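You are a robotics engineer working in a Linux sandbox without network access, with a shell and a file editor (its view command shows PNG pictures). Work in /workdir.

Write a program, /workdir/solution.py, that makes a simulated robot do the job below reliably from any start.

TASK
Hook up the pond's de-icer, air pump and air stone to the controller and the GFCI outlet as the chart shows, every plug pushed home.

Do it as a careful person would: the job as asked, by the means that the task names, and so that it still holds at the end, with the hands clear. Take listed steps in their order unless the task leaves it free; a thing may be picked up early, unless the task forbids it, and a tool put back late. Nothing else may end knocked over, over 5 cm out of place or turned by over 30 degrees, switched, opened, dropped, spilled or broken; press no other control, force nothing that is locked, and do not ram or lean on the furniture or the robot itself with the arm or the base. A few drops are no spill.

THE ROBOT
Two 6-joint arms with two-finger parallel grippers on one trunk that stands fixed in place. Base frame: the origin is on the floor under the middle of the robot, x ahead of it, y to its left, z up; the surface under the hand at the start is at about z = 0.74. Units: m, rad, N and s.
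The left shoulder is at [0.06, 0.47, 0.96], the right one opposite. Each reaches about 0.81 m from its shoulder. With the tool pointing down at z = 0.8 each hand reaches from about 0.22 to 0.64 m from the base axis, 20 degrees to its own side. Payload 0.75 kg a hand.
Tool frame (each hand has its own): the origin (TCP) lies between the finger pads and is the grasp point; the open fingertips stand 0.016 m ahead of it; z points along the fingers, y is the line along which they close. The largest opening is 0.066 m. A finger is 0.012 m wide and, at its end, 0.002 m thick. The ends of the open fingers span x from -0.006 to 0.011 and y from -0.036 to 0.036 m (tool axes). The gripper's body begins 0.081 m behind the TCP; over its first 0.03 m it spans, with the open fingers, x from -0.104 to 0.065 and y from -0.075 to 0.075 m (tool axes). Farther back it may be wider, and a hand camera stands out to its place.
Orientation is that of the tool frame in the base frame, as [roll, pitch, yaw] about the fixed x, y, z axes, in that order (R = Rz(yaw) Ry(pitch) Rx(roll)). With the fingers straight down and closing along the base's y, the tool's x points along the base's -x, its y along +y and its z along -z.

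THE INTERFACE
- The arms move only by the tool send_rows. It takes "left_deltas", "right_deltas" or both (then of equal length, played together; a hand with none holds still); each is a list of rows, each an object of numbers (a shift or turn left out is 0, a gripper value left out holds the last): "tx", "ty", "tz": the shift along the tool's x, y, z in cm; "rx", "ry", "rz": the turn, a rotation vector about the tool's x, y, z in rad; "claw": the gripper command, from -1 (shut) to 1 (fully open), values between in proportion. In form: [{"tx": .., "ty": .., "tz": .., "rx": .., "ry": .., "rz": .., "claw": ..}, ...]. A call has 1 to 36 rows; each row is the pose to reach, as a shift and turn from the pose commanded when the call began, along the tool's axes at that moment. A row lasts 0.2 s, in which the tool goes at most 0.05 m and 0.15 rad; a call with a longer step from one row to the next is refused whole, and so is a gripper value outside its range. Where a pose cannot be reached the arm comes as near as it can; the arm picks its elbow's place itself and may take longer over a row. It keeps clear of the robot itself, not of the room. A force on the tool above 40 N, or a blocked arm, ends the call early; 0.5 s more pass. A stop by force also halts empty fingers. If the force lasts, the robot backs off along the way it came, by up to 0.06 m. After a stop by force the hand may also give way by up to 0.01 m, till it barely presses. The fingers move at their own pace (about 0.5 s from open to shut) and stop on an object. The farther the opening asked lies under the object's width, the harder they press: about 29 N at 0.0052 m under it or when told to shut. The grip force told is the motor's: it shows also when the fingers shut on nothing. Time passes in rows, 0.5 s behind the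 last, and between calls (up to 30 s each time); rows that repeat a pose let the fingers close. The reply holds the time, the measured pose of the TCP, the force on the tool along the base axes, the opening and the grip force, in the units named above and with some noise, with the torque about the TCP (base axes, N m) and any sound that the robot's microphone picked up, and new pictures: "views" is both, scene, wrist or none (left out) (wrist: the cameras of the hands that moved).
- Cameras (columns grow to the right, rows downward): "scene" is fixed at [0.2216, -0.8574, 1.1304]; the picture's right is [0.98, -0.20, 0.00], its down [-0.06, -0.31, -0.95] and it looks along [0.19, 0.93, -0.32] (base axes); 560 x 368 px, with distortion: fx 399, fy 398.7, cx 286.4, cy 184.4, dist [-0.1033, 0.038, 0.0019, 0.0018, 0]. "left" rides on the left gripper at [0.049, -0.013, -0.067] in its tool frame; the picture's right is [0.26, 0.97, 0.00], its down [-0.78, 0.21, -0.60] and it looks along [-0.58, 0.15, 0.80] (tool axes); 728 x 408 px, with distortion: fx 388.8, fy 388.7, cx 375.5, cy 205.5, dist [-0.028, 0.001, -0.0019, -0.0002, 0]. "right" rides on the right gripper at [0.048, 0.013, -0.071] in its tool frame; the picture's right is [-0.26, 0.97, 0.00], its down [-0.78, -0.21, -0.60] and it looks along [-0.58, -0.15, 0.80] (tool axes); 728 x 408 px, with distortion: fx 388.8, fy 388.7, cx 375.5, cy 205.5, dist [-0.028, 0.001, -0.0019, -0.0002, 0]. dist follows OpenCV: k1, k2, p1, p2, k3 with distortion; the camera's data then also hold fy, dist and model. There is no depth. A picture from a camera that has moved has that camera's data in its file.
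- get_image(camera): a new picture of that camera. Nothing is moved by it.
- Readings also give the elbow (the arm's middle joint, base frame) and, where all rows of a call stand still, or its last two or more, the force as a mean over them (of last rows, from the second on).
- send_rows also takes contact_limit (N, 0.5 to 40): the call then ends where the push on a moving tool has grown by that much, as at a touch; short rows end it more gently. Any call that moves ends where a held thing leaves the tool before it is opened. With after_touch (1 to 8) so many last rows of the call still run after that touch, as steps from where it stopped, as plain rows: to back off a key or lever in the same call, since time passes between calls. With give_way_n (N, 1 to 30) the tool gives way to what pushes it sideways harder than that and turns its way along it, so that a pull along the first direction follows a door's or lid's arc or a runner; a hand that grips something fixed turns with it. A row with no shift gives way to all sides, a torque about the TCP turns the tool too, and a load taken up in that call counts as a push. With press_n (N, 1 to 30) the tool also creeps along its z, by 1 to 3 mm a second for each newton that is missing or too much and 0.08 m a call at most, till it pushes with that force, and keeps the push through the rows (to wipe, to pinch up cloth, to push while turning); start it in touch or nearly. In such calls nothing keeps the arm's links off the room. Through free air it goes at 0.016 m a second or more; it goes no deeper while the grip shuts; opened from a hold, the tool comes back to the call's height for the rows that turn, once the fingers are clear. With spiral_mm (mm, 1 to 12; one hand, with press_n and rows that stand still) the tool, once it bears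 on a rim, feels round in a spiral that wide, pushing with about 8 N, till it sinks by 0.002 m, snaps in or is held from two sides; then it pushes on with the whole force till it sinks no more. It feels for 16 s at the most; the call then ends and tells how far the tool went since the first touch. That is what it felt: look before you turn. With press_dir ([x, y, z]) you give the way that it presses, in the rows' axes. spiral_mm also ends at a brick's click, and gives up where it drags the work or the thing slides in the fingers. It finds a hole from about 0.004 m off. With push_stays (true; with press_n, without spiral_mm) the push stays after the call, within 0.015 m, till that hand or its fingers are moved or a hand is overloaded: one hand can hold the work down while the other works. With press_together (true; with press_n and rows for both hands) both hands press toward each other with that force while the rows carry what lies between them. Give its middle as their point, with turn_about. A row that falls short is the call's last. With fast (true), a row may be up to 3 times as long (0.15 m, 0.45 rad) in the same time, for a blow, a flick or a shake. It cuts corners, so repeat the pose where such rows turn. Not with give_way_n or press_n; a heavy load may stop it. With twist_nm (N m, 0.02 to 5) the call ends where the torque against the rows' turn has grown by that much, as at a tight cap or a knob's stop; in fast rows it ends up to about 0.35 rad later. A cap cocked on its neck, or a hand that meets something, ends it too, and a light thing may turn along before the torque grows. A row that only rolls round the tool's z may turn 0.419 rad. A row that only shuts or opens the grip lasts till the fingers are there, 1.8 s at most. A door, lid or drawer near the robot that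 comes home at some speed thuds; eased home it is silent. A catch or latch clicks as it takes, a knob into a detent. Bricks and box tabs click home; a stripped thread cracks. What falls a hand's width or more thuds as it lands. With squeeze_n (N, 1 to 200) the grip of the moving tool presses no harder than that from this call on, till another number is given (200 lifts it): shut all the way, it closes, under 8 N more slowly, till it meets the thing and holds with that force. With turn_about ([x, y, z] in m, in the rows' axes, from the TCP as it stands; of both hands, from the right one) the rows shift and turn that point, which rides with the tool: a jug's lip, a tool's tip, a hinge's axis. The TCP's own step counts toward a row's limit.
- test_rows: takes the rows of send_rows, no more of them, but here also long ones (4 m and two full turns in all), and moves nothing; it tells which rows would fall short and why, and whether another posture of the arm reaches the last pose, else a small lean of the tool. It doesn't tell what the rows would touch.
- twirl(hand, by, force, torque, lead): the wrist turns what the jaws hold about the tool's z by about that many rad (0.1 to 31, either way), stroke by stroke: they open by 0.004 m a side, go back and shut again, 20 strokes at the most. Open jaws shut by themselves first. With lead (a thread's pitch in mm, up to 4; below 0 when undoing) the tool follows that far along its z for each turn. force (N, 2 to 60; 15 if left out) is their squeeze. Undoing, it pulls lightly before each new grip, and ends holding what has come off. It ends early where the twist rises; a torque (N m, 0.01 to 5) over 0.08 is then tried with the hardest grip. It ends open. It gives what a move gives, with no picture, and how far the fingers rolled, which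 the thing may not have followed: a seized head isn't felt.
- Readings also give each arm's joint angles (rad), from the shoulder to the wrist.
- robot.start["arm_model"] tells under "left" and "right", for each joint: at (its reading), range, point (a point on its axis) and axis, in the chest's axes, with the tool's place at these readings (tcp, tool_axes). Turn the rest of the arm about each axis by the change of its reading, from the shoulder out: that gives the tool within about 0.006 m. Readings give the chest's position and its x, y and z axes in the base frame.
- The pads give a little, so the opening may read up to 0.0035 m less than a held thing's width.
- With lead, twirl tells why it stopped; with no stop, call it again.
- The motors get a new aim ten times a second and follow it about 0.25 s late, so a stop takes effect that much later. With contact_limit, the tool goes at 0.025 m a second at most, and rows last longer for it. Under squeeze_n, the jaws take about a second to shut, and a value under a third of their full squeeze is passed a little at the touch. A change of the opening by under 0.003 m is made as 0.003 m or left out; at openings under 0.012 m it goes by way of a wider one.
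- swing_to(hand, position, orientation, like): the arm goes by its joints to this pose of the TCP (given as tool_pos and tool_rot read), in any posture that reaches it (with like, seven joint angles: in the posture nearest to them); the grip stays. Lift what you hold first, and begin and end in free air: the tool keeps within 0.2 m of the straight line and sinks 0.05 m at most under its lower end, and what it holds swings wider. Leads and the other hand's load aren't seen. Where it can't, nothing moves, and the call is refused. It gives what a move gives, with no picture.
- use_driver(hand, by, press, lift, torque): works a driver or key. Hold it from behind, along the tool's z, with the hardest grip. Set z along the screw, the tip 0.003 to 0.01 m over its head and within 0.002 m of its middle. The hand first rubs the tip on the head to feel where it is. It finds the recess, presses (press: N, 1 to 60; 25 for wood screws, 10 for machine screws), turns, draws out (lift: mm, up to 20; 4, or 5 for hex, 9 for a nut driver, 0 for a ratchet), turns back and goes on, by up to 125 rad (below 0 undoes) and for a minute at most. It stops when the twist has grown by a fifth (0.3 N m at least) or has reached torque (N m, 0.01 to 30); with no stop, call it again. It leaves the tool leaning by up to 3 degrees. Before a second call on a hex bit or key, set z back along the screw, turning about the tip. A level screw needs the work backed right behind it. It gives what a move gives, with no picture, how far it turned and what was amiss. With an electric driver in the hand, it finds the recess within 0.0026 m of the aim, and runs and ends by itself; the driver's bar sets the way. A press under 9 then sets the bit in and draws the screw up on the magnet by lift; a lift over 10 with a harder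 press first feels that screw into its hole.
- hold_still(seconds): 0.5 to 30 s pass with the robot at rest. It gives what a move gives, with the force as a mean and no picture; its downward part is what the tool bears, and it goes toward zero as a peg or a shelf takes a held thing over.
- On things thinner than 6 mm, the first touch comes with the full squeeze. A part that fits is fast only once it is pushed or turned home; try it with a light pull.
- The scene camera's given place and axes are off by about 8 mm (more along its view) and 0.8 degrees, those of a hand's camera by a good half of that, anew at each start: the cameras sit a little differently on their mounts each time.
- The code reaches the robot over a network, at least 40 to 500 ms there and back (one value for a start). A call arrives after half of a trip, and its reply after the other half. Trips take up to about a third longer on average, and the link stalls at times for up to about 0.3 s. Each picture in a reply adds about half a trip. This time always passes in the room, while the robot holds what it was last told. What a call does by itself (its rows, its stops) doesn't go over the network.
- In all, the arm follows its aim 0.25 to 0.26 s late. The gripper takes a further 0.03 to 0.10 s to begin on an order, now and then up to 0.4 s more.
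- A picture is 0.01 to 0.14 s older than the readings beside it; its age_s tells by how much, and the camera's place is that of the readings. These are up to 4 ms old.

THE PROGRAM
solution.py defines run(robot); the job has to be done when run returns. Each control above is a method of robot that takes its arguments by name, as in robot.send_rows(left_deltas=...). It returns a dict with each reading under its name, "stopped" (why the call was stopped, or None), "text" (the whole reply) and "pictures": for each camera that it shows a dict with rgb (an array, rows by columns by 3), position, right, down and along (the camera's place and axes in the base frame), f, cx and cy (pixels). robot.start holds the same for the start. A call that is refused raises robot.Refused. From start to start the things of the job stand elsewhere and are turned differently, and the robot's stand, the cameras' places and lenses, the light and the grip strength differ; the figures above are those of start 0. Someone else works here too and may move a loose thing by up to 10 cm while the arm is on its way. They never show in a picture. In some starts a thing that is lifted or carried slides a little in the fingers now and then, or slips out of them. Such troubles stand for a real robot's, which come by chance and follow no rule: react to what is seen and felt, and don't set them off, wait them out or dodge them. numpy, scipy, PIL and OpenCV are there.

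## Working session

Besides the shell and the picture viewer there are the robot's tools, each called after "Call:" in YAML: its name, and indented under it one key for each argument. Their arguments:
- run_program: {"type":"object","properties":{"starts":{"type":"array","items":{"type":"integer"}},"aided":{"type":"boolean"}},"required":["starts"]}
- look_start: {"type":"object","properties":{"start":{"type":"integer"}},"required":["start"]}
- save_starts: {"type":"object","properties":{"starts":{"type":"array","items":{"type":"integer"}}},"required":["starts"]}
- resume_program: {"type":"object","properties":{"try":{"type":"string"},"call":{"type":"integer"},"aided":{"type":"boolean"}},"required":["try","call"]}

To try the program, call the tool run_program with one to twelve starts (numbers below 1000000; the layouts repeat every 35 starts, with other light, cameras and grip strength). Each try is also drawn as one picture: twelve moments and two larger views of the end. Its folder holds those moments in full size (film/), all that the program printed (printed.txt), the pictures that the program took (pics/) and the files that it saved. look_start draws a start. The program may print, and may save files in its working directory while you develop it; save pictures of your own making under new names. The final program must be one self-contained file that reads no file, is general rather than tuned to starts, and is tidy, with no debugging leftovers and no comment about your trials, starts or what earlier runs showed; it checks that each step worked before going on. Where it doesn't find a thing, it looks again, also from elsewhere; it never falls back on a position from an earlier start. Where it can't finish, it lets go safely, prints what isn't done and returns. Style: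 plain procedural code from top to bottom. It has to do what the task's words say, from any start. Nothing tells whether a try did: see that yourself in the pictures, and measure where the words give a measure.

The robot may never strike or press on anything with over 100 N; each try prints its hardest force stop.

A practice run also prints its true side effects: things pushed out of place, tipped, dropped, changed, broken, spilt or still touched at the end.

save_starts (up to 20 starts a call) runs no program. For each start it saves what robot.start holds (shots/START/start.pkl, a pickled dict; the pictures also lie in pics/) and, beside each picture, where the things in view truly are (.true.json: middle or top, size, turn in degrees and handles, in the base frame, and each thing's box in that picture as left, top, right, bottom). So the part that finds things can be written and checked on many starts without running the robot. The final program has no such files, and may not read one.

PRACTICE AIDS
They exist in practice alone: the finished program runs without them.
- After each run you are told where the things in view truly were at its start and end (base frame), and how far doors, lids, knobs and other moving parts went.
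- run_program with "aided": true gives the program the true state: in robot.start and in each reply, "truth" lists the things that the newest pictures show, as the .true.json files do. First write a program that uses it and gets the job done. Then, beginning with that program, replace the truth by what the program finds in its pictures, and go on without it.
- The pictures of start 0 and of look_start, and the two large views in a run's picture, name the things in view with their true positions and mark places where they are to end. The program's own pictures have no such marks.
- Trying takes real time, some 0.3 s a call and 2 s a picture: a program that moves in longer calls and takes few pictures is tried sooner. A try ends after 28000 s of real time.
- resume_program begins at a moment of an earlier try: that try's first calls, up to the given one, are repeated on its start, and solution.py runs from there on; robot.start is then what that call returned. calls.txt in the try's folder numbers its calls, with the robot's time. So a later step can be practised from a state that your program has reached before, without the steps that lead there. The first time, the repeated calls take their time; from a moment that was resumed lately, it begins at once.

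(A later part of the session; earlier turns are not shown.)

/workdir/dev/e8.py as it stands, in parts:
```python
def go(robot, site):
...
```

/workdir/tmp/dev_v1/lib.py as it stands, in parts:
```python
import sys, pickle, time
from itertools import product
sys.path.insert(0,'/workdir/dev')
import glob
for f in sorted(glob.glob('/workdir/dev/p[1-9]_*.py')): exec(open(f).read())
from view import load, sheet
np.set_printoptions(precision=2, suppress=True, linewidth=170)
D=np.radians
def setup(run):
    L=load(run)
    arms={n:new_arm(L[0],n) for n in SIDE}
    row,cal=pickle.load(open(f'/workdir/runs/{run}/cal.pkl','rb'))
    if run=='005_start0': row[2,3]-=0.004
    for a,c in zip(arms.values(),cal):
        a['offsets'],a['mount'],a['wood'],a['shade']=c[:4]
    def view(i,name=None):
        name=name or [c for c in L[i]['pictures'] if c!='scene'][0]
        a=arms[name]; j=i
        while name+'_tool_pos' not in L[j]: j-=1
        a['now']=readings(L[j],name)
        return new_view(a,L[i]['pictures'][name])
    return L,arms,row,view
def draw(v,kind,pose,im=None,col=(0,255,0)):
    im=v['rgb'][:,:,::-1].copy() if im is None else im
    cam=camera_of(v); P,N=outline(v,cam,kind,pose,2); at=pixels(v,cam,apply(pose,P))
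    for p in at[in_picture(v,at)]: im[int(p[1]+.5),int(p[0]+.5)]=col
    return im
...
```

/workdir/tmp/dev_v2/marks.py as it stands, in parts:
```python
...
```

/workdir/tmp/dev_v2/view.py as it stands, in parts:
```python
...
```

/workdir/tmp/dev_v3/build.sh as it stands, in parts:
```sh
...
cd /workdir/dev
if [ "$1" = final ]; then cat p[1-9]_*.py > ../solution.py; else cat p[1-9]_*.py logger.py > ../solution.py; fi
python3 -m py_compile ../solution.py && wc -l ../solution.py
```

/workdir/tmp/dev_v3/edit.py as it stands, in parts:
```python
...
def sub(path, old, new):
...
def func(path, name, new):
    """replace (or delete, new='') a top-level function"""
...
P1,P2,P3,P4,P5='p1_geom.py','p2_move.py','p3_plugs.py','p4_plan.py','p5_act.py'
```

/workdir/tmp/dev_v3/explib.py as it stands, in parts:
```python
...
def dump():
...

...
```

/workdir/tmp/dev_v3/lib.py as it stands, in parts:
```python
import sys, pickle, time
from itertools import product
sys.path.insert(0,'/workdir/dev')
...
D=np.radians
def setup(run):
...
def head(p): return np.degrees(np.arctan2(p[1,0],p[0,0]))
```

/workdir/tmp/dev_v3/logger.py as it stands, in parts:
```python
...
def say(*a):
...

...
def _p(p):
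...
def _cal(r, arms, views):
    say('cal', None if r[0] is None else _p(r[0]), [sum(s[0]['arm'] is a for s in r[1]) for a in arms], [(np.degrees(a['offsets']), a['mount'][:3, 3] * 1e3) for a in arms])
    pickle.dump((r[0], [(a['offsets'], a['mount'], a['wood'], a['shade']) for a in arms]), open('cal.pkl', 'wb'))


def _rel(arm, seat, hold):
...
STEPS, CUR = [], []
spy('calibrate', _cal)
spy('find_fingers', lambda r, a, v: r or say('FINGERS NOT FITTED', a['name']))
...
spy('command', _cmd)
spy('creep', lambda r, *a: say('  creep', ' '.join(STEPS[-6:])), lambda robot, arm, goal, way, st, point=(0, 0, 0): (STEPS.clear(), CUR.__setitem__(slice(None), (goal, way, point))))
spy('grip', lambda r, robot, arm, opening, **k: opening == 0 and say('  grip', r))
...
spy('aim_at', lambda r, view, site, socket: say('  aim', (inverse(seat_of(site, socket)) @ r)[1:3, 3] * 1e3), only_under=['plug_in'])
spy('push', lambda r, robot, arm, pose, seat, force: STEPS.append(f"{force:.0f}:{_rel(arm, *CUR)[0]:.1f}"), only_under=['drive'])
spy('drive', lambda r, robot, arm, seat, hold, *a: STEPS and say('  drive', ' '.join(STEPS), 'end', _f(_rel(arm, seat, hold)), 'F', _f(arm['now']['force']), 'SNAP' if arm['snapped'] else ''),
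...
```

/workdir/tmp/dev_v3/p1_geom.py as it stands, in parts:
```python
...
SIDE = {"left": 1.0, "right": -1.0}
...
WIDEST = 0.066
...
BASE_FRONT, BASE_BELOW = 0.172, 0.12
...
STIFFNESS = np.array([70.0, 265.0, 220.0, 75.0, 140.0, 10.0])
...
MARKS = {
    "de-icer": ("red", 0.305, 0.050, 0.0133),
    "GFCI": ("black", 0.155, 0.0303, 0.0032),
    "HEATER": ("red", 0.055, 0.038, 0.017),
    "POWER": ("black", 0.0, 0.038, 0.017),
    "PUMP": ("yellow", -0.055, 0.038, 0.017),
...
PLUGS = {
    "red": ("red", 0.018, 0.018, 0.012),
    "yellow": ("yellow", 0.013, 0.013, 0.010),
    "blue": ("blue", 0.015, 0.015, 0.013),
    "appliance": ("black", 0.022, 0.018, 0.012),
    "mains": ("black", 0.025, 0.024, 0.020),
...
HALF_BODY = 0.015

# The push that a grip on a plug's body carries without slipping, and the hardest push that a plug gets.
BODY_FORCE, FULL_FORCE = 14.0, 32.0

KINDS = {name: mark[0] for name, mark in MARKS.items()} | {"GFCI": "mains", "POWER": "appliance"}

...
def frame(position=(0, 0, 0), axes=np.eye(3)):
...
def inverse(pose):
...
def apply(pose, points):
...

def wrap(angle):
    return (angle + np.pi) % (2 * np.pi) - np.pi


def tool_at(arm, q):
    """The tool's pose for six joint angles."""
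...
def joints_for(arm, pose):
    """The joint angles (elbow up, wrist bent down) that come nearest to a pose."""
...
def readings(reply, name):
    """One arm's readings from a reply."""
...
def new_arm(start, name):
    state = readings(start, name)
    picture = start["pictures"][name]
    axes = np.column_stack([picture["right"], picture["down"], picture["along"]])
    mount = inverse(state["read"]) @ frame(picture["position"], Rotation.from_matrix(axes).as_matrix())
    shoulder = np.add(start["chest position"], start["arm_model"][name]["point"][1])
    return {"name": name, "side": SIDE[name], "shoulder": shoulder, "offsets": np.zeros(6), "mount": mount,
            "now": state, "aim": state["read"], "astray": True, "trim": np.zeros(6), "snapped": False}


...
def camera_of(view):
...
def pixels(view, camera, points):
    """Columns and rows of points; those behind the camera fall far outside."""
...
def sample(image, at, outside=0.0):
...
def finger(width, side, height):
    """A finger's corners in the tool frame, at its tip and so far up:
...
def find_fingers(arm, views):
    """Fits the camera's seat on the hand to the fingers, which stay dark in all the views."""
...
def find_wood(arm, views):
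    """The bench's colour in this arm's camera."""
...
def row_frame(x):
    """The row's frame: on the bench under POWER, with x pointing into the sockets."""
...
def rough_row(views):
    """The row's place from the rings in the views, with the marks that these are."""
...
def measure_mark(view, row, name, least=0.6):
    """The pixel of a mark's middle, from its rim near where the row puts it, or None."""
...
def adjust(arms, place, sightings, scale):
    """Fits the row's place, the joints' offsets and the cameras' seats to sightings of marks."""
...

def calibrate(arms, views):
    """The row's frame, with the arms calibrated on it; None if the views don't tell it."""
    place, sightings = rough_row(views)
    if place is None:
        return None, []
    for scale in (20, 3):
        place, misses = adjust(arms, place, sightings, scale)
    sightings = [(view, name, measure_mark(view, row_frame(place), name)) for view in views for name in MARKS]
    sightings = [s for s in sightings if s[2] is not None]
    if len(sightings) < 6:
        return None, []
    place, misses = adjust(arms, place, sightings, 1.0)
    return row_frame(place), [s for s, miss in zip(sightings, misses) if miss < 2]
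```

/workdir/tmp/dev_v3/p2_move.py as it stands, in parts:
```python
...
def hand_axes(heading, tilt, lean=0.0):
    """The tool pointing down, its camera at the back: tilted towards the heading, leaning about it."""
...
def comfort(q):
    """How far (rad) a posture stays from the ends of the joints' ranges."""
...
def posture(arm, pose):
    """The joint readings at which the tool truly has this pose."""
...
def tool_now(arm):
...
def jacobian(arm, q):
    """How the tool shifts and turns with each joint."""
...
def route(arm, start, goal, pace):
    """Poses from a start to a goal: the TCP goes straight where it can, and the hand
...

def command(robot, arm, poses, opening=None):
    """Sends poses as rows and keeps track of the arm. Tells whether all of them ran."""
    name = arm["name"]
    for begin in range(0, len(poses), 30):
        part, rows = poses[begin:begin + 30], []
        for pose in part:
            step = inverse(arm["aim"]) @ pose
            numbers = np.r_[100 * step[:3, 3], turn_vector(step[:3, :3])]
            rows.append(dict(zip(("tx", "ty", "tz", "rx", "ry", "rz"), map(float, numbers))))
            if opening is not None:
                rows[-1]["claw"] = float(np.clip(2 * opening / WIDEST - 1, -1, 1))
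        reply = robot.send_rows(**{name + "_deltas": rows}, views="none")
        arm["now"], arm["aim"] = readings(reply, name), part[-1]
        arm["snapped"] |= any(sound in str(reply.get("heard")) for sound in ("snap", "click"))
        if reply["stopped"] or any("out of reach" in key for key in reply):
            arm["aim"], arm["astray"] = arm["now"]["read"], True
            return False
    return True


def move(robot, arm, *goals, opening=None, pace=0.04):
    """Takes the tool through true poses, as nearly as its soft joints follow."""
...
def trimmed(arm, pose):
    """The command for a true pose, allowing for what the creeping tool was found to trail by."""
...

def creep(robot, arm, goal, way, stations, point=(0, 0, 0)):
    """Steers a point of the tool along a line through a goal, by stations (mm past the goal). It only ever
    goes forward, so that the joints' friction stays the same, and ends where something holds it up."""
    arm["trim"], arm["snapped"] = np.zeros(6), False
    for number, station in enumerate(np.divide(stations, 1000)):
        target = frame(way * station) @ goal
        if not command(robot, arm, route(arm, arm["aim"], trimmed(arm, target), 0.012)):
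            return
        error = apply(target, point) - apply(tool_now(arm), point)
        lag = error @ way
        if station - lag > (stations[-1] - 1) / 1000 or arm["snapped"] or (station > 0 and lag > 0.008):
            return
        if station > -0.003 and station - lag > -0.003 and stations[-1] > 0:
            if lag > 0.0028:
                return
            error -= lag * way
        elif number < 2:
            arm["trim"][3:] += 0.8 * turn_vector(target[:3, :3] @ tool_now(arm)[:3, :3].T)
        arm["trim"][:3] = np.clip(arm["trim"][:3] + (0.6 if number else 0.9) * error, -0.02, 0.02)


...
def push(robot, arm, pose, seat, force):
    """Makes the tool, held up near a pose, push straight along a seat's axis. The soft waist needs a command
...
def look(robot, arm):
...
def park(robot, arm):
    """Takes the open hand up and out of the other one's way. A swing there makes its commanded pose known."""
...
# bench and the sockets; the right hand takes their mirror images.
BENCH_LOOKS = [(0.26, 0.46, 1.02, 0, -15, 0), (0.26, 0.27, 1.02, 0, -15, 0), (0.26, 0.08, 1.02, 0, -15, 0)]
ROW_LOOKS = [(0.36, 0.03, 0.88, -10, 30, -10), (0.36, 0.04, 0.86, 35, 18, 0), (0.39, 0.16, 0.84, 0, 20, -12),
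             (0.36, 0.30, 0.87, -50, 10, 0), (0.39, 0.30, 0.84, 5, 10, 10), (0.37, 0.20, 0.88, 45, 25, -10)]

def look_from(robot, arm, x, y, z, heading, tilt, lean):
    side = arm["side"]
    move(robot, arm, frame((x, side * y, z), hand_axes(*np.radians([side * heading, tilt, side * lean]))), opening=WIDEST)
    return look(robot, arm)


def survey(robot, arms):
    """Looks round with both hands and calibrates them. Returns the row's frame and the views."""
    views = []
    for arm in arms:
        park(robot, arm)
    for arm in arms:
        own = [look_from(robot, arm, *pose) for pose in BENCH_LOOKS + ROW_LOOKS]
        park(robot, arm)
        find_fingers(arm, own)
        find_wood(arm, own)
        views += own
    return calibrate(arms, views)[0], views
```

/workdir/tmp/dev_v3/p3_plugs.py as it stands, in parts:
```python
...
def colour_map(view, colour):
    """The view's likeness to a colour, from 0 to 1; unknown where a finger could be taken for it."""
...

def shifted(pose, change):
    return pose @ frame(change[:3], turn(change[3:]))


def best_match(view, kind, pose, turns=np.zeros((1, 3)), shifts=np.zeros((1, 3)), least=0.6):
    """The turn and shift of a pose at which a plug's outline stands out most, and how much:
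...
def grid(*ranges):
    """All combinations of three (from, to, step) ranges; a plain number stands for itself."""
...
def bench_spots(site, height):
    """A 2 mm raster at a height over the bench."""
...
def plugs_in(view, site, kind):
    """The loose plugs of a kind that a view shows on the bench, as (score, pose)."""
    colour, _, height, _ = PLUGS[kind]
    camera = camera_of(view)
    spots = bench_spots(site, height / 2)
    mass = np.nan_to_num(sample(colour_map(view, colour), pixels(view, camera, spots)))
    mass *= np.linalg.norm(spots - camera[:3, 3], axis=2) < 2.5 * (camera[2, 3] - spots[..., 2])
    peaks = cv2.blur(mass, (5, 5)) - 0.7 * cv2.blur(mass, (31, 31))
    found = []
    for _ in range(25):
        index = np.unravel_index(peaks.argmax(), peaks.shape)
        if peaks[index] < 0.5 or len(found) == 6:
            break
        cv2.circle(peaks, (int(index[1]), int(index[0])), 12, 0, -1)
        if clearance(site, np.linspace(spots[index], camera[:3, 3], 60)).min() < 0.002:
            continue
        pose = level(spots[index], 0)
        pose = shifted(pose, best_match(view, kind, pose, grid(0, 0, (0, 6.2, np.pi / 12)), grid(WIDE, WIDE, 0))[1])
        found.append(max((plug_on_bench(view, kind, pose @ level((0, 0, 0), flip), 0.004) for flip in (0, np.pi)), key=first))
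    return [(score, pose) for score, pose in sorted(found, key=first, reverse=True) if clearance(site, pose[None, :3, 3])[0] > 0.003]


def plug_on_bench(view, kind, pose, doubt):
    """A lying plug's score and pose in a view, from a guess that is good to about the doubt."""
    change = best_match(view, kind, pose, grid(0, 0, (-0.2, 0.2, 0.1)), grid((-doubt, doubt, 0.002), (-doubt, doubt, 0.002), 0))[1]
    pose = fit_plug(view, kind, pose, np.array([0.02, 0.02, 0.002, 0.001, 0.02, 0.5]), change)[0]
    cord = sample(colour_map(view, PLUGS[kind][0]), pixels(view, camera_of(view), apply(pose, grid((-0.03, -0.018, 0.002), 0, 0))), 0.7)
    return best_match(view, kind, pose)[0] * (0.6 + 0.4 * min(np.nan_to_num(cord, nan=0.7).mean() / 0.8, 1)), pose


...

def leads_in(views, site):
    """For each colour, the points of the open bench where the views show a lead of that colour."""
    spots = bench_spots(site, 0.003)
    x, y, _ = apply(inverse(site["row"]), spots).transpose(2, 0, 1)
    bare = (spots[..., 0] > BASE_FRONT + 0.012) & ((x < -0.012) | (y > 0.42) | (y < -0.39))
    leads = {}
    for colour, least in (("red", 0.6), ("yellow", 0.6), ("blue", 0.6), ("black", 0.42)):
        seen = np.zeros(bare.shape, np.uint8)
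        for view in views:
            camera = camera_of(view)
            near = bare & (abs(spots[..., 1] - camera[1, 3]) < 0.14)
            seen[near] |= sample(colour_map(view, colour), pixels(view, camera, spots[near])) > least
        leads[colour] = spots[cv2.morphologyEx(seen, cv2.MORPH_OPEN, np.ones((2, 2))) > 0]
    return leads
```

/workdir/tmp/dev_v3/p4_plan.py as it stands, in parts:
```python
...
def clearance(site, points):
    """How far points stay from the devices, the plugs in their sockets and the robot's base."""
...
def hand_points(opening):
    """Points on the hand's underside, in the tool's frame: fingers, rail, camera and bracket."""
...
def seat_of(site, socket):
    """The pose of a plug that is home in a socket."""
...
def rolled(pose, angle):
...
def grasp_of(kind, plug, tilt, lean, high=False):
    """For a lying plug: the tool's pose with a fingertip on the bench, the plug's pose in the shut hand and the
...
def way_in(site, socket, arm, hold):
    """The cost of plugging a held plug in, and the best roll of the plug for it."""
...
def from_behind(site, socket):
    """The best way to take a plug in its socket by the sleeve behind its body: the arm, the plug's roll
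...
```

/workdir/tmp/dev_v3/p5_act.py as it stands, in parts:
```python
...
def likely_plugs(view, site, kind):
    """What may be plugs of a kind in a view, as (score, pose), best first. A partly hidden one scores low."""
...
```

```bash
cd /workdir; grep -l 'held thing' runs/*/notes.txt; cat > dev/trace3.py <<'E'
# trace3.py RUN from to : tip position, force
import sys; sys.path.insert(0,'/workdir/dev')
from lib import *
run=sys.argv[1]; L,arms,row,view=setup(run)
for i in range(int(sys.argv[2]),int(sys.argv[3])+1):
    d=L[i]
    if d['call']!='send_rows': print(i,d['call']); continue
    n='left' if 'left_deltas' in d['args'] else 'right'; a=arms[n]; a['now']=readings(d,n)
    t=tool_now(a); tips=[apply(t,finger(a['now']['width'],s,0)[0])[:,2].min()-row[2,3] for s in (-1,1)]
    aim=d.get('aims',{}).get(n)
    print(i,n[0],'tcp',(t[:3,3]*1e3).round(1),'tips',(np.array(tips)*1e3).round(1),'aim-read',None if aim is None else ((aim-a['now']['read'])[:3,3]*1e3).round(1),'F',a['now']['force'],'w',a['now']['width'],(d.get('stopped') or '')[-100:-80])
E
export OMP_NUM_THREADS=1; python3 dev/trace3.py 014_start3 106 114; python3 dev/trace3.py 014_start5 399 405; python3 dev/trace3.py 014_start1 363 369; python3 dev/trace3.py 014_start11 415 420; python3 dev/marks.py 014_start3 2 0 105 115; cp tmp/v.png tmp/v1.png;  python3 dev/marks.py 014_start5 2 0 277 288; python3 -c "
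import cv2,numpy as np
cv2.imwrite('/workdir/tmp/v.png',np.vstack([cv2.imread('/workdir/tmp/v1.png'),cv2.imread('/workdir/tmp/v.png')]))"
```

```text
runs/009_start0/notes.txt
runs/012_start2/notes.txt
106 r tcp [ 418.7 -249.8  777.5] tips [24.  23.9] aim-read [1.3 0.  3.5] F [1.6 1.2 0.9] w 0.0234 
107 r tcp [ 420.5 -251.2  776. ] tips [22.6 22.5] aim-read [ 1.7 -0.7  1.5] F [ 0.7 -0.3  1.8] w 0.0234 
108 r tcp [ 422.  -253.5  768.7] tips [15.2 15.2] aim-read [ 1.2 -1.2  1.2] F [ 0.1 -0.2  2.6] w 0.0234 
109 r tcp [ 425.3 -253.   767.3] tips [13.7 14. ] aim-read [-1.7 -4.2 -3.7] F [1.8 3.1 8. ] w 0.023 
110 r tcp [ 427.9 -253.2  764.4] tips [10.5 11.3] aim-read [-5.5 -7.6 -8.6] F [ 3.7  6.6 16.1] w 0.0227 
111 r tcp [ 429.6 -253.3  763.1] tips [ 9.  10.2] aim-read [-10.1 -11.9 -15.3] F [ 5.6  7.  23.6] w 0.0223 
112 r tcp [ 430.4 -253.2  762.1] tips [7.8 9.5] aim-read [-14.8 -16.9 -22.8] F [ 5.8  9.2 35.4] w 0.0223 
113 r tcp [ 426.1 -254.4  762.8] tips [8.9 9.7] aim-read [0. 0. 0.] F [-3.4 -1.  10. ] w 0.0112 its limit at 46 N (t
114 r tcp [ 417.6 -250.6  790.2] tips [36.4 36.9] aim-read [ 3.3  5.  11. ] F [ 1.2  0.5 -3.2] w 0.0112 
399 l tcp [280.5 367.2 764.4] tips [5.6 5.6] aim-read [0.1 0.9 1.1] F [ 1.2 -1.4  2. ] w 0.0279 
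400 l tcp [281.  369.  761.7] tips [2.9 2.9] aim-read [-0.3  0.4  0.1] F [ 0.1 -0.7  1.8] w 0.0279 
401 l tcp [280.2 369.5 758.7] tips [-0.2 -0.1] aim-read [0.3 0.4 0.1] F [ 0.7 -1.9  6.6] w 0.0279 
402 l tcp [280.2 369.6 758.6] tips [-0.3 -0.2] aim-read [ 0.6  0.8 -1.7] F [-2.7 -0.8 16.5] w 0.0279 
403 l tcp [280.3 369.6 758.5] tips [-0.3 -0.4] aim-read [ 0.7  1.3 -3.6] F [-4.8 -0.5 25. ] w 0.0279 
404 l tcp [279.5 369.5 758.5] tips [-0.4 -0.3] aim-read [0. 0. 0.] F [-1.2  0.2  1.2] w 0.0181 its limit at 40 N (t
405 l tcp [279.5 369.6 758.6] tips [-0.3 -0.2] aim-read [ 0.  -0.1 -0.1] F [ 0.4  0.5 -0.4] w 0.0285 
363 l tcp [349.4 457.3 762.5] tips [7.3 7.4] aim-read [ 2.3 -0.7  0.1] F [-0.9 -0.2  2.2] w 0.0277 
364 l tcp [348.8 457.9 757.7] tips [2.4 2.6] aim-read [ 3.8 -0.7  1. ] F [-1.2 -0.1  2.4] w 0.0277 
365 l tcp [348.7 458.6 756. ] tips [0.6 0.9] aim-read [ 5.5 -0.6 -0.1] F [-7.6 -0.8 11.8] w 0.0275 
366 l tcp [348.8 458.7 755.8] tips [0.4 0.7] aim-read [ 7.  -0.2 -1.7] F [-12.8  -1.3  22.5] w 0.0275 
367 l tcp [348.9 458.7 755.7] tips [0.3 0.6] aim-read [ 8.4  0.3 -3.5] F [-18.2  -2.1  31.2] w 0.0275 
368 l tcp [348.7 458.7 756. ] tips [0.7 1. ] aim-read [0. 0. 0.] F [-2.6 -0.3  7.6] w 0.0232 its limit at 50 N (t
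369 l tcp [347.9 458.6 756.1] tips [0.6 1.2] aim-read [ 0.8  0.2 -0.1] F [-3.1  0.7  5.4] w 0.0326 
415 r tcp [ 294.6 -294.8  761.8] tips [3.7 3.9] aim-read [ 0.8 -1.1  0.8] F [1.5 1.  2.1] w 0.025 
416 r tcp [ 294.  -296.2  759.1] tips [1.  1.2] aim-read [ 1.2 -0.8  0.7] F [0.1 0.8 2.1] w 0.025 
417 r tcp [ 293.8 -296.4  758.4] tips [0.3 0.5] aim-read [ 1.5 -1.1 -0.5] F [-0.3  2.5  9.1] w 0.025 
418 r tcp [ 294.  -296.4  758.3] tips [0.2 0.4] aim-read [ 1.4 -1.6 -2.4] F [-1.9  1.4 13.7] w 0.025 
419 r tcp [ 290.1 -295.9  758.3] tips [0.2 0.3] aim-read [0. 0. 0.] F [-0.7  0.1  2.9] w 0.0137 its limit at 40 N (t
420 r tcp [ 288.4 -290.3  790.7] tips [32.7 32.5] aim-read [2.1 4.7 6. ] F [-0.2 -0.8 -3.7] w 0.0137 
```

View /workdir/tmp/v.png

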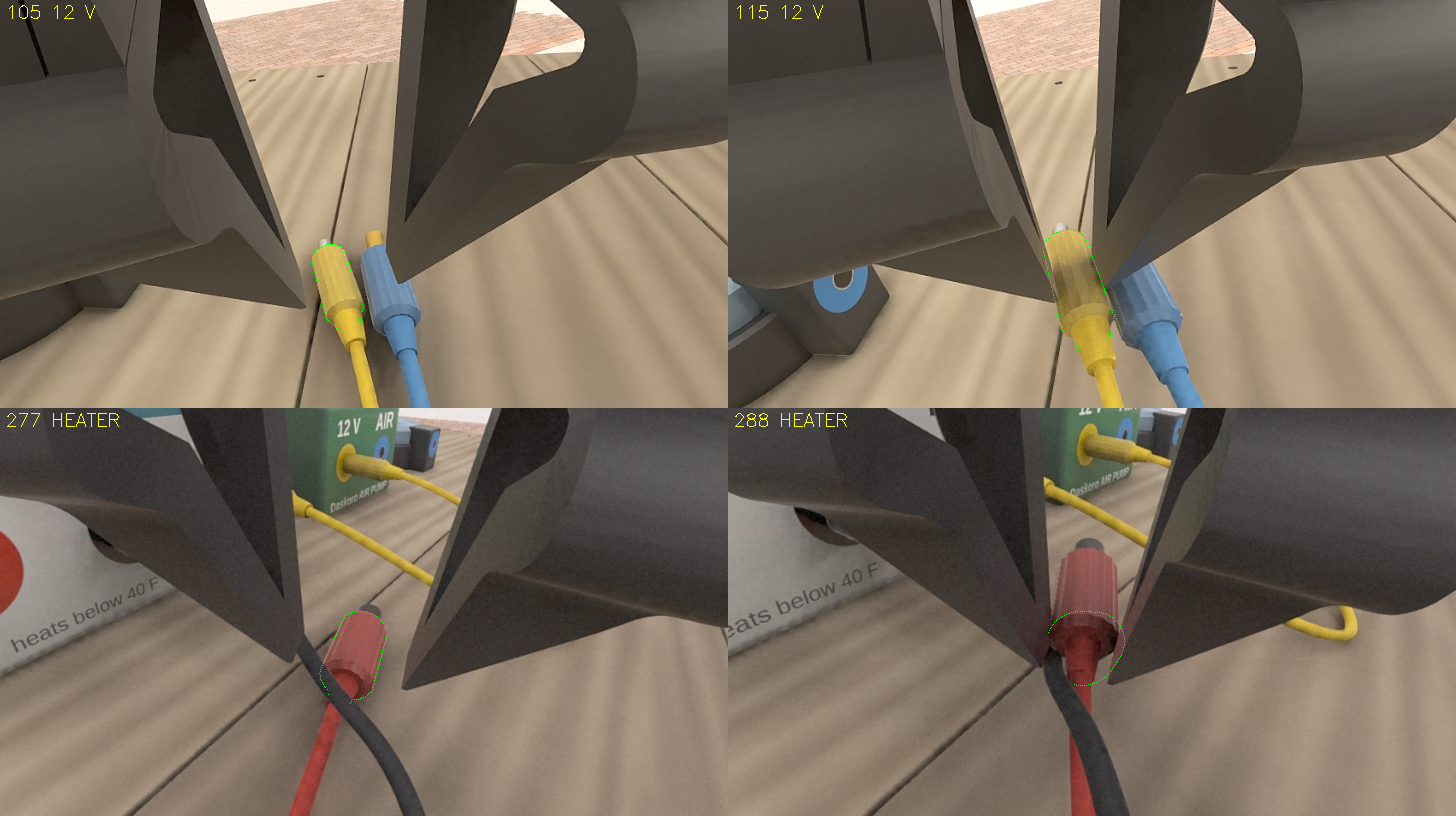

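```bash
cd /workdir; cat > dev/t_misc.py <<'E'
import sys,re; sys.path.insert(0,'/workdir/dev')
from lib import *
for s in range(12):
    run=f'014_start{s}'; prev=None; out=[]
    for l in open(f'/workdir/runs/{run}/notes.txt'):
        if ' grip ' in l: prev=None
        m=re.match(r'\s*(\d+)\s+in hand \[(.*?)\] tilt(\S+) yaw(\S+)',l)
        if m:
            v=np.r_[[float(x) for x in m.group(2).split()],float(m.group(3))]
            if prev is not None and (abs(v-prev)>[1.5,1,1.5,4]).any(): out.append((m.group(1),(v-prev).round(1)))
            prev=v
    L,arms,row,view=setup(run)
    free=[];touch=[]
    for l in open(f'/workdir/runs/{run}/notes.txt'):
        m=re.match(r'\s*(\d+)\s+hover',l)
        if m:
            i=int(m.group(1))+1
            while L[i]['call']=='send_rows':
                d=L[i]; n='left' if 'left_deltas' in d['args'] else 'right'
                if 'claw' in d['args'][n+'_deltas'][0]: break
                a=arms[n]; a['now']=readings(d,n); t=tool_now(a)
                tip=min(apply(t,finger(a['now']['width'],k,0)[0])[:,2].min()-row[2,3] for k in (-1,1))
                if tip>0.003: free.append(-a['now']['force']@t[:3,2])
                last=(round(tip*1e3,1),round(-a['now']['force']@t[:3,2]))
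                i+=1
            touch.append(f'{last[0]}:{last[1]}')
    print(s,out,'free',np.percentile(free,[50,90,97]).round(1),' '.join(touch))
E
export OMP_NUM_THREADS=1; python3 dev/t_misc.py; python3 dev/marks.py 014_start11 2 0 10 30
```

```text
0 [] free [2.1 3.9 4.4] 0.6:15 1.2:13 0.7:12 2.2:11 0.7:10 2.8:20 2.5:9 2.3:18
1 [] free [2.2 4.3 5.2] -0.1:10 1.1:11 1.7:11 0.7:17 2.1:9 0.3:31 5.4:2 0.2:6 1.6:19
2 [] free [2.  3.7 4.1] 0.2:10 -0.1:12 0.2:5 0.0:6 -0.0:5 -0.3:20 0.1:4 -0.3:13
3 [] free [ 2.4 15.1 22.9] -0.5:9 7.8:35 6.2:23 1.5:19 2.0:14 0.5:14 1.9:21 2.1:10 2.7:25
4 [] free [ 2.2  4.5 16. ] -0.1:14 6.7:33 0.7:9 3.5:7 -0.4:9 -0.1:14 -1.1:24 0.8:1 -0.8:17
5 [] free [2.3 4.7 5.9] 0.3:13 0.6:12 0.5:13 -0.1:11 1.8:7 5.4:5 -0.4:23 5.5:2 0.3:10 0.7:18
6 [('757', array([ 0.4, -0.1,  4.5, 10.7]))] free [3.3 4.6 4.9] 1.1:11 -0.0:17 -0.1:9 -0.7:15 0.9:12 0.2:15 0.3:9 0.3:10 0.5:12 0.2:12 -0.6:12
7 [] free [2.3 3.9 4.6] 0.4:11 0.9:8 0.1:12 1.0:12 0.5:9 1.0:11 0.2:16 0.9:21
8 [('321', array([-2.8,  0.1, -0.3, 38.4]))] free [2.3 3.9 9.6] -0.2:11 -1.0:21 -0.2:17 -0.1:16 0.2:10 0.3:6 -1.5:13 -0.7:14 -0.3:8 -0.1:0
9 [] free [2.5 3.5 4.1] -0.3:13 -0.5:13 -1.8:19 -0.2:7 -0.1:14 -0.2:11 2.5:3 2.4:13 2.1:7 -1.9:19
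10 [] free [2.1 3.4 4.1] 0.2:16 0.5:13 3.1:0 0.3:9 0.8:8 -0.2:12 -0.1:18 0.4:20
11 [('567', array([  0.1,  -0.2,  -5.3, -26.8]))] free [2.5 4.  4.5] 0.1:13 -0.5:17 0.3:10 0.2:12 -0.1:9 0.2:13 -0.3:20 2.3:11 0.9:9
```

View /workdir/tmp/v.png

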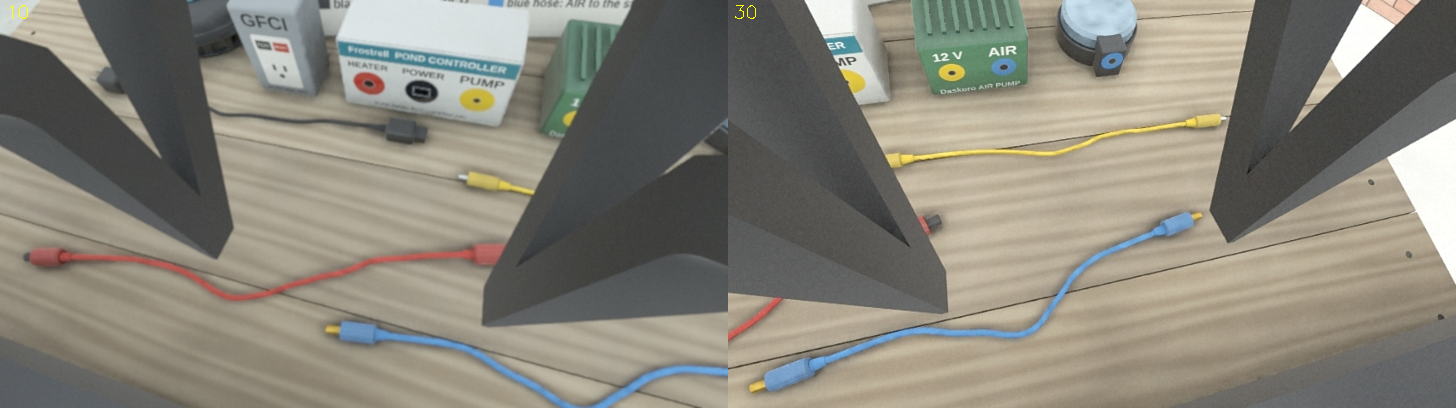

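```bash
cd /workdir; cat > dev/t_reach.py <<'E'
import sys,re; sys.path.insert(0,'/workdir/dev')
from lib import *
L,arms,row,view=setup('014_start6')
site={'arms':list(arms.values()),'row':row,'plugged':{'HEATER','PUMP'},'loose':{}}
print(L[0]['arm_model']['left']['range'])
for s in ('POWER','HEATER'):
  for n,a in arms.items():
    for tilt in (20,25,30,35,40,45):
        g,hold,op=grasp_of(KINDS[s],np.eye(4),D(tilt),0)
        pose=seat_of(site,s)@inverse(hold)
        pts=apply(pose,hand_points(0.03))
        print(s,n,tilt,posture(a,pose),round(comfort(posture(a,pose)),2),round(clearance(site,pts).min()*1e3),round(way_in(site,s,a,hold)[0],1))
    a,roll,hold=from_behind(site,s); print('behind',a['name'],roll,np.degrees(np.arcsin(hold[2,0])),posture(a,rolled(seat_of(site,s),roll)@inverse(hold)))
E
OMP_NUM_THREADS=1 python3 dev/t_reach.py; for r in runs/0{02,04,11,12,14}_*; do grep -m1 ' cal ' $r/notes.txt 2>/dev/null | cut -c1-36; done | sort | uniq | awk '{print $3,$4,$5,$6}' | tr '\n' ';'; ls shots | tr '\n' ' '
```

```text
[[-3.05433, 3.05433], [-1.81514, 1.22173], [0.0, 0.0], [0.03491, 3.10669], [-3.05433, 3.05433], [-1.8326, 2.19911], [-3.05433, 3.05433]]
POWER left 20 [ 0.85  1.33  0.24 -0.23  1.33  0.9 ] -0.16 10 inf
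POWER left 25 [ 0.87  1.34  0.24 -0.31  1.27  0.94] -0.16 11 inf
POWER left 30 [ 0.89  1.23  0.49 -0.41  1.1   1.05] -0.01 11 inf
POWER left 35 [ 0.91  1.16  0.66 -0.53  0.98  1.17] 0.06 10 7.4
POWER left 40 [ 0.93  1.12  0.77 -0.67  0.91  1.3 ] 0.1 10 6.7
POWER left 45 [ 0.95  1.1   0.85 -0.82  0.85  1.44] 0.12 10 6.4
behind right 0.3 20.05352282957881 [ 0.78  1.02  0.9  -0.01  0.8   0.92]
POWER right 20 [ 0.82  1.33  0.23 -0.19  1.37  0.89] -0.17 10 inf
POWER right 25 [ 0.84  1.34  0.23 -0.27  1.32  0.93] -0.17 11 inf
POWER right 30 [ 0.86  1.27  0.4  -0.36  1.18  1.02] -0.05 11 inf
POWER right 35 [ 0.88  1.19  0.61 -0.49  1.05  1.14] 0.03 10 8.1
POWER right 40 [ 0.9   1.15  0.73 -0.62  0.96  1.27] 0.07 10 7.2
POWER right 45 [ 0.92  1.12  0.81 -0.77  0.91  1.41] 0.1 10 6.9
behind right 0.3 20.05352282957881 [ 0.78  1.02  0.9  -0.01  0.8   0.92]
HEATER left 20 [ 0.79  1.05  0.79 -0.25  1.05  0.92] 0.17 0 inf
HEATER left 25 [ 0.81  1.    0.91 -0.35  0.93  1.01] 0.22 0 inf
HEATER left 30 [ 0.83  0.97  1.01 -0.47  0.84  1.13] 0.25 0 inf
HEATER left 35 [ 0.85  0.95  1.09 -0.62  0.77  1.27] 0.27 0 inf
HEATER left 40 [ 0.87  0.93  1.16 -0.78  0.72  1.43] 0.29 0 inf
HEATER left 45 [ 0.89  0.93  1.21 -0.96  0.7   1.6 ] 0.29 0 inf
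behind left 0 20.05352282957881 [ 0.81  0.99  0.92 -0.26  0.99  0.97]
HEATER right 20 [ 0.88  1.33  0.23 -0.2   1.39  0.94] -0.17 0 inf
HEATER right 25 [ 0.9   1.34  0.23 -0.28  1.33  0.98] -0.17 0 inf
HEATER right 30 [ 0.92  1.35  0.23 -0.36  1.28  1.03] -0.17 0 inf
HEATER right 35 [ 0.94  1.37  0.23 -0.45  1.24  1.08] -0.17 0 inf
HEATER right 40 [ 0.96  1.39  0.23 -0.55  1.19  1.14] -0.17 0 inf
HEATER right 45 [ 0.97  1.41  0.23 -0.64  1.15  1.21] -0.19 0 inf
behind left 0 20.05352282957881 [ 0.81  0.99  0.92 -0.26  0.99  0.97]
[503.2 48.8 735.9] h-0;[509.3 4.8 740.6] h1;[496.6 52.7 742. ];[501.1 94.9 740.1] h-1;[501.9 -46.5 741.3] h1;[501.9 -46.5 741.8] h1;[503.4 150.7 739.9] h0;[503.7 48.9 735.6] h-0;[506.1 57.5 738.8] h1;[506.5 46.9 742.9] h-0;[509.2 4.8 740.9] h1;[509.4 53. 736.9] h0;[510. 53.8 737. ];[510.7 54.2 737.2] h0;[511. 49.4 738.2] h-0;[511.1 50.6 735.4] h0;[512.4 50.9 738.7] h0;[551.5 153.2 740.5] h1;[552.1 152.4 741.4] h0;[552.5 151.6 742.5] h0;[554.5 2.6 738.6] h0;0 1 10 11 12 13 14 15 16 17 18 19 2 3 4 5 6 7 8 9 
```

```bash
cd /workdir/dev; python3 - <<'E'
from edit import *
# ---- p1
sub(P1,'''def wrap(angle):
    return (angle + np.pi) % (2 * np.pi) - np.pi


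''','')
sub(P1,'from itertools import product','from itertools import cycle, product')
sub(P1,'''# The push that a grip on a plug's body carries without slipping, and the hardest push that a plug gets.
BODY_FORCE, FULL_FORCE = 14.0, 32.0
''','''# The push that a grip on a plug's body carries without slipping, the hardest push that a plug gets,
# and the pull at which a lead counts as caught.
BODY_FORCE, FULL_FORCE, SNAG_FORCE = 14.0, 32.0, 28.0

# Aims (mm towards the arm's side, and up) that are tried in turn at a socket,
# and the side forces (N, likewise) that rock a plug which sticks.
AIMS = [(0.5, 0.4), (1.2, 0.4), (-0.2, 0.4), (0.6, 1.3), (0.6, -0.7), (2.0, 0.8), (1.2, 2.2), (1.2, -1.8), (-1.0, 0.5)]
SWAYS = [(1.0, 0.0), (3.0, 0.0), (1.0, 3.0), (-1.5, 0.0), (1.0, -3.0)]
''')
sub(P1,'''"trim": np.zeros(6), "snapped": False}''','''"halted": False, "trim": np.zeros(6), "snapped": False}''')
# ---- p2
sub(P2,'def command(robot, arm, poses, opening=None):','def command(robot, arm, poses, opening=None, **limits):')
sub(P2,'''views="none")
        arm["now"], arm["aim"] = readings(reply, name), part[-1]''','''views="none", **limits)
        arm["now"], arm["aim"], arm["halted"] = readings(reply, name), part[-1], bool(reply["stopped"])''')
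sub(P2,'''if reply["stopped"] or any(''','''if arm["halted"] or any(''')
func(P2,'move','''def move(robot, arm, *goals, opening=None, pace=0.04, **limits):
    """Takes the tool through true poses, as nearly as its soft joints follow."""
    poses = [arm["aim"]]
    for goal in goals:
        poses += route(arm, poses[-1], tool_at(arm, posture(arm, goal)), pace)
    return command(robot, arm, poses[1:] + poses[-1:], opening, **limits)


def tow(robot, arm, *goals):
    """Takes a hand that holds a lead through poses. Tells whether the lead came along freely."""
    for goal in goals:
        move(robot, arm, goal, pace=0.02, contact_limit=SNAG_FORCE)
        if arm["halted"]:
            return False
    return True''')
sub(P2,'def creep(robot, arm, goal, way, stations, point=(0, 0, 0)):','def creep(robot, arm, goal, way, stations, point=(0, 0, 0), touch=25.0):')
sub(P2,'''        if station - lag > (stations[-1] - 1) / 1000 or arm["snapped"] or (station > 0 and lag > 0.008):
            return
''','''        if station - lag > (stations[-1] - 1) / 1000 or (station > 0 and lag > 0.008):
            return
        if arm["snapped"] or -arm["now"]["force"] @ way > touch:
            return
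''')
func(P2,'push','''def push(robot, arm, pose, seat, force, aside=(0, 0)):
    """Makes the tool, held up near a pose, push along a seat's axis, and lightly aside. The soft waist needs a command
    far to the side for that; the part of the force that takes more than it keeps up comes as a short thrust."""
    q = joints_for(arm, trimmed(arm, pose))
    moves, lever = jacobian(arm, q), apply(seat, (HALF_BODY, 0, 0)) - pose[:3, 3]
    give = moves.T @ np.r_[seat[:3, 0], np.cross(lever, seat[:3, 0])] / STIFFNESS
    sway = moves[:3].T @ seat[:3, 1:3] @ aside / STIFFNESS
    reach = np.linalg.norm(moves[:3] @ give)
    steady = min(force, (0.074 - (moves[:3] @ sway) @ (moves[:3] @ give) / reach) / reach)
    start, held = joints_for(arm, arm["aim"]), q + sway + steady * give
    orders = list(np.linspace(start, held, int(abs(held - start).max() / 0.02) + 2)[1:])
    if force > steady:
        rise = list(np.linspace(held, q + sway + force * give, int((force - steady) * reach / 0.042) + 2))
        orders += rise + rise[::-1][1:]
    command(robot, arm, [tool_at(arm, order) for order in orders + orders[-1:]])''')
sub(P2,'BENCH_LOOKS = [(0.26, 0.46, 1.02, 0, -15, 0), (0.26, 0.27, 1.02, 0, -15, 0), (0.26, 0.08, 1.02, 0, -15, 0)]',
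       'BENCH_LOOKS = [(0.26, y, 1.02, 0, -15, 0) for y in (0.46, 0.28, 0.11, -0.03)]')
func(P2,'look_from','''def look_from(robot, arm, x, y, z, heading, tilt, lean):
    axes = hand_axes(*np.radians([arm["side"] * heading, tilt, arm["side"] * lean]))
    move(robot, arm, frame((x, arm["side"] * y, z), axes), opening=WIDEST)
    return look(robot, arm)''')
func(P2,'survey','''def survey(robot, arms):
    """Looks round with both hands and calibrates them; again from other places if need be.
    Returns the row's frame, or None, and the views of the bench."""
    for arm in arms:
        park(robot, arm)
    for shift in ((0, 0, 0), (-0.02, 0.04, 0.02), (0.0, -0.04, 0.04)):
        bench, views, fitted = [], [], []
        for arm in arms:
            own = [look_from(robot, arm, *np.add(pose[:3], shift), *pose[3:]) for pose in BENCH_LOOKS + ROW_LOOKS]
            park(robot, arm)
            fitted.append(find_fingers(arm, own))
            find_wood(arm, own)
            bench, views = bench + own[:len(BENCH_LOOKS)], views + own
        row = calibrate(arms, views) if all(fitted) else None
        if row is not None:
            break
    return row, bench''')
func(P1,'calibrate','''def calibrate(arms, views):
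    """The row's frame, with the arms calibrated on it; None if the views don't tell it."""
    place, sightings = rough_row(views)
    if place is None:
        return None
    for scale in (20, 3):
        place, misses = adjust(arms, place, sightings, scale)
    sightings = [(view, name, measure_mark(view, row_frame(place), name)) for view in views for name in MARKS]
    sightings = [s for s in sightings if s[2] is not None]
    if len(sightings) < 12:
        return None
    place, misses = adjust(arms, place, sightings, 1.0)
    seers = [view["arm"]["name"] for (view, _, _), miss in zip(sightings, misses) if miss < 2]
    return row_frame(place) if min(seers.count(name) for name in SIDE) >= 6 else None''')
# ---- p3
sub(P3,'''def shifted(pose, change):''','''def past_leads(view, colour):
    """The view, with what leads of other colours may hide of this colour taken as unknown."""
    if "past " + colour not in view:
        others = np.max([colour_map(view, other) for other in ("red", "yellow", "blue") if other != colour], axis=0)
        hidden = cv2.dilate(np.uint8(others > 0.6), np.ones((3, 3))) > 0
        view["past " + colour] = np.where(hidden, np.nan, colour_map(view, colour))
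    return dict(view, **{colour: view["past " + colour]})


def shifted(pose, change):''')
sub(P3,'''    camera = camera_of(view)
    spots = bench_spots(site, height / 2)''','''    view, camera = past_leads(view, colour), camera_of(view)
    spots = bench_spots(site, height / 2)''')
sub(P3,'''doubt."""
    change = best_match(view, kind, pose, grid(0, 0, (-0.2''','''doubt."""
    view = past_leads(view, PLUGS[kind][0])
    change = best_match(view, kind, pose, grid(0, 0, (-0.2''')
func(P3,'leads_in','''def lead_mask(view, colour, spots):
    """Which spots of a raster show a lead of a colour."""
    seen = sample(colour_map(view, colour), pixels(view, camera_of(view), spots)) > (0.42 if colour == "black" else 0.6)
    return cv2.morphologyEx(np.uint8(seen), cv2.MORPH_OPEN, np.ones((2, 2))) > 0


def leads_in(views, site):
    """For each colour, the spots of the open bench where the views from above show a lead of that colour."""
    spots = bench_spots(site, 0.003)
    x, y, _ = apply(inverse(site["row"]), spots).transpose(2, 0, 1)
    bare = (spots[..., 0] > BASE_FRONT + 0.012) & ((x < -0.012) | (y > 0.42) | (y < -0.39))
    return {colour: bare & np.any([lead_mask(view, colour, spots) & (abs(spots[..., 1] - camera_of(view)[1, 3]) < 0.14)
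                                   for view in views], axis=0) for colour in COLOURS}


def lies_under(leads, colour):
    """Tells whether another lead lies across this one, which then shows a gap that the other one fills."""
    closed = cv2.morphologyEx(np.uint8(leads[colour]), cv2.MORPH_CLOSE, cv2.getStructuringElement(cv2.MORPH_ELLIPSE, (17, 17)))
    return sum(((closed > leads[colour]) & leads[other]).sum() for other in COLOURS if other != colour)


def crowded(view, kind, pose):
    """Tells whether another lead lies across a plug, or where the fingers have to go."""
    colour, width, _, _ = PLUGS[kind]
    rasters = np.meshgrid(np.arange(-0.04, 0.0121, 0.002), np.linspace(-1, 1, 19) * (width / 2 + 0.009), 0.0)
    spots = apply(pose, np.stack(rasters, -1)[:, :, 0])
    return sum(lead_mask(view, other, spots).sum() for other in COLOURS if other != colour)''')
sub(P1,'''KINDS = {name''','''COLOURS = ("red", "yellow", "blue", "black")
KINDS = {name''')
sub('logger.py','''    say('cal', None if r[0] is None else _p(r[0]), [sum(s[0]['arm'] is a for s in r[1]) for a in arms], [(np''','''    say('cal', None if r is None else _p(r), [(np''')
sub('logger.py','pickle.dump((r[0], [(a','pickle.dump((r, [(a')
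sub('logger.py',"lambda robot, arm, goal, way, st, point=(0, 0, 0):","lambda robot, arm, goal, way, st, point=(0, 0, 0), *a, **k:")
sub('logger.py',"lambda r, robot, arm, pose, seat, force: STEPS.append(f\"{force:.0f}:{_rel(arm, *CUR)[0]:.1f}\")","lambda r, robot, arm, pose, seat, force, *a: STEPS.append(f\"{force:.0f}:{_rel(arm, *CUR)[0]:.1f}\" + (f\"/{_rel(arm, *CUR)[1]:.1f}\" if force > 15 else ''))")
E
cat > t_crowd.py <<'E'
import sys,re; sys.path.insert(0,'/workdir/dev')
from lib import *
for s in range(12):
    run=f'014_start{s}'
    L,arms,row,view=setup(run)
    site={'arms':list(arms.values()),'row':row,'plugged':set(),'loose':{},'home':set(),'pushed':set()}
    idx=[i for i in range(1,60) if L[i]['pictures']][:18]
    views=[view(i) for i in idx]; views=[v for v in views if v['read'][2,3]>0.95]
    leads=leads_in(views,site)
    print(s,'under',{c:int(lies_under(leads,c)) for c in COLOURS},end=' | ')
    for l in open(f'/workdir/runs/{run}/notes.txt'):
        m=re.match(r'\s*(\d+)\s+direct',l)
        if m and L[int(m.group(1))]['marks']:
            i=int(m.group(1)); k,p=L[i]['marks'][0]; v=view(i)
            print(f'{i}:{k[:3]}:{crowded(v,k,p)}:{plug_on_bench(v,k,p,0.004)[0]:.2f}',end=' ')
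    print()
L,arms,row,view=setup('014_start6')
site={'arms':list(arms.values()),'row':row,'plugged':set(),'loose':{}}
for i in (663,665,717,721): print(i,[(round(s,2),p[:3,3]*1e3,head(p),crowded(view(i),'mains',p)) for s,p in likely_plugs(view(i),site,'mains')])
E
OMP_NUM_THREADS=1 python3 t_crowd.py
```

```text
0 under {'red': 0, 'yellow': 0, 'blue': 0, 'black': 0} | 46:yel:0:1.00 106:yel:0:0.99 184:app:0:0.97 309:mai:12:0.89 372:red:0:1.00 435:red:0:0.99 497:blu:29:1.00 561:blu:16:1.00 
1 under {'red': 2, 'yellow': 0, 'blue': 0, 'black': 2} | 46:yel:0:1.00 108:yel:0:1.00 168:app:0:0.83 228:mai:3:0.85 293:red:9:1.00 356:red:0:1.00 375:red:0:1.00 417:blu:82:0.99 479:blu:8:0.99 
2 under {'red': 0, 'yellow': 0, 'blue': 0, 'black': 53} | 46:app:0:0.99 119:mai:0:0.91 199:yel:0:1.00 242:yel:0:1.00 284:red:17:1.00 345:red:0:1.00 387:blu:0:1.00 454:blu:8:1.00 
3 under {'red': 0, 'yellow': 0, 'blue': 0, 'black': 2} | 46:yel:0:1.00 103:yel:162:1.00 123:yel:0:0.99 184:app:0:0.98 245:mai:0:0.91 332:blu:4:1.00 400:blu:57:1.00 460:red:0:1.00 524:red:0:1.00 
4 under {'red': 0, 'yellow': 0, 'blue': 0, 'black': 0} | 46:yel:0:1.00 86:yel:135:1.00 126:app:0:0.91 154:app:66:0.85 245:mai:0:0.90 293:blu:0:1.00 356:blu:0:1.00 420:red:0:1.00 516:red:0:1.00 
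5 under {'red': 0, 'yellow': 0, 'blue': 2, 'black': 1} | 46:yel:0:1.00 107:yel:68:0.99 168:app:0:0.91 211:mai:0:0.90 275:red:45:1.00 294:red:59:0.99 392:red:0:1.00 411:red:0:1.00 474:blu:0:1.00 537:blu:0:1.00 
6 under {'red': 1, 'yellow': 0, 'blue': 0, 'black': 4} | 46:yel:0:1.00 106:yel:0:0.99 166:red:0:1.00 237:red:0:1.00 299:blu:30:1.00 364:blu:0:1.00 407:app:0:0.97 472:app:0:0.92 520:app:0:0.92 551:app:0:0.93 
7 under {'red': 2, 'yellow': 0, 'blue': 0, 'black': 0} | 46:yel:0:1.00 113:yel:0:0.99 153:red:0:1.00 222:red:0:1.00 265:app:0:0.93 409:blu:0:1.00 474:blu:0:1.00 
8 under {'red': 1, 'yellow': 0, 'blue': 6, 'black': 0} | 46:yel:0:1.00 87:yel:153:0.92 146:app:0:0.96 257:mai:0:0.93 303:blu:122:1.00 352:blu:20:1.00 417:blu:4:1.00 478:red:39:0.99 505:red:30:1.00 896:red:6:0.99 
9 under {'red': 2, 'yellow': 8, 'blue': 0, 'black': 2} | 46:app:0:0.95 108:app:0:0.91 184:mai:0:0.86 249:blu:0:1.00 313:blu:10:1.00 375:yel:120:0.95 392:yel:66:1.00 456:yel:64:1.00 513:red:32:1.00 573:red:0:1.00 
10 under {'red': 0, 'yellow': 0, 'blue': 1, 'black': 73} | 46:app:0:0.90 107:mai:0:0.90 173:yel:0:1.00 233:yel:0:1.00 275:blu:0:1.00 345:blu:6:1.00 390:red:0:1.00 455:red:0:1.00 
11 under {'red': 0, 'yellow': 0, 'blue': 0, 'black': 0} | 46:app:0:0.96 169:mai:0:0.91 235:yel:0:1.00 300:yel:0:1.00 342:blu:4:1.00 407:blu:4:1.00 475:red:0:1.00 552:red:90:1.00 596:red:0:1.00 
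663 [(np.float64(0.85), array([443.15, 282.33, 750.53]), np.float64(68.22135901608148), np.int64(98))]
665 [(np.float64(0.73), array([443.08, 281.4 , 750.57]), np.float64(-117.47478625416659), np.int64(68))]
717 [(np.float64(0.89), array([441.37, 239.09, 750.56]), np.float64(44.580813944242166), np.int64(81)), (np.float64(0.89), array([441.37, 239.09, 750.56]), np.float64(44.58083476462919), np.int64(81))]
721 [(np.float64(0.9), array([441.04, 238.68, 750.62]), np.float64(46.10207120957798), np.int64(80)), (np.float64(0.9), array([441.06, 238.7 , 750.62]), np.float64(46.12214775387673), np.int64(80))]
```

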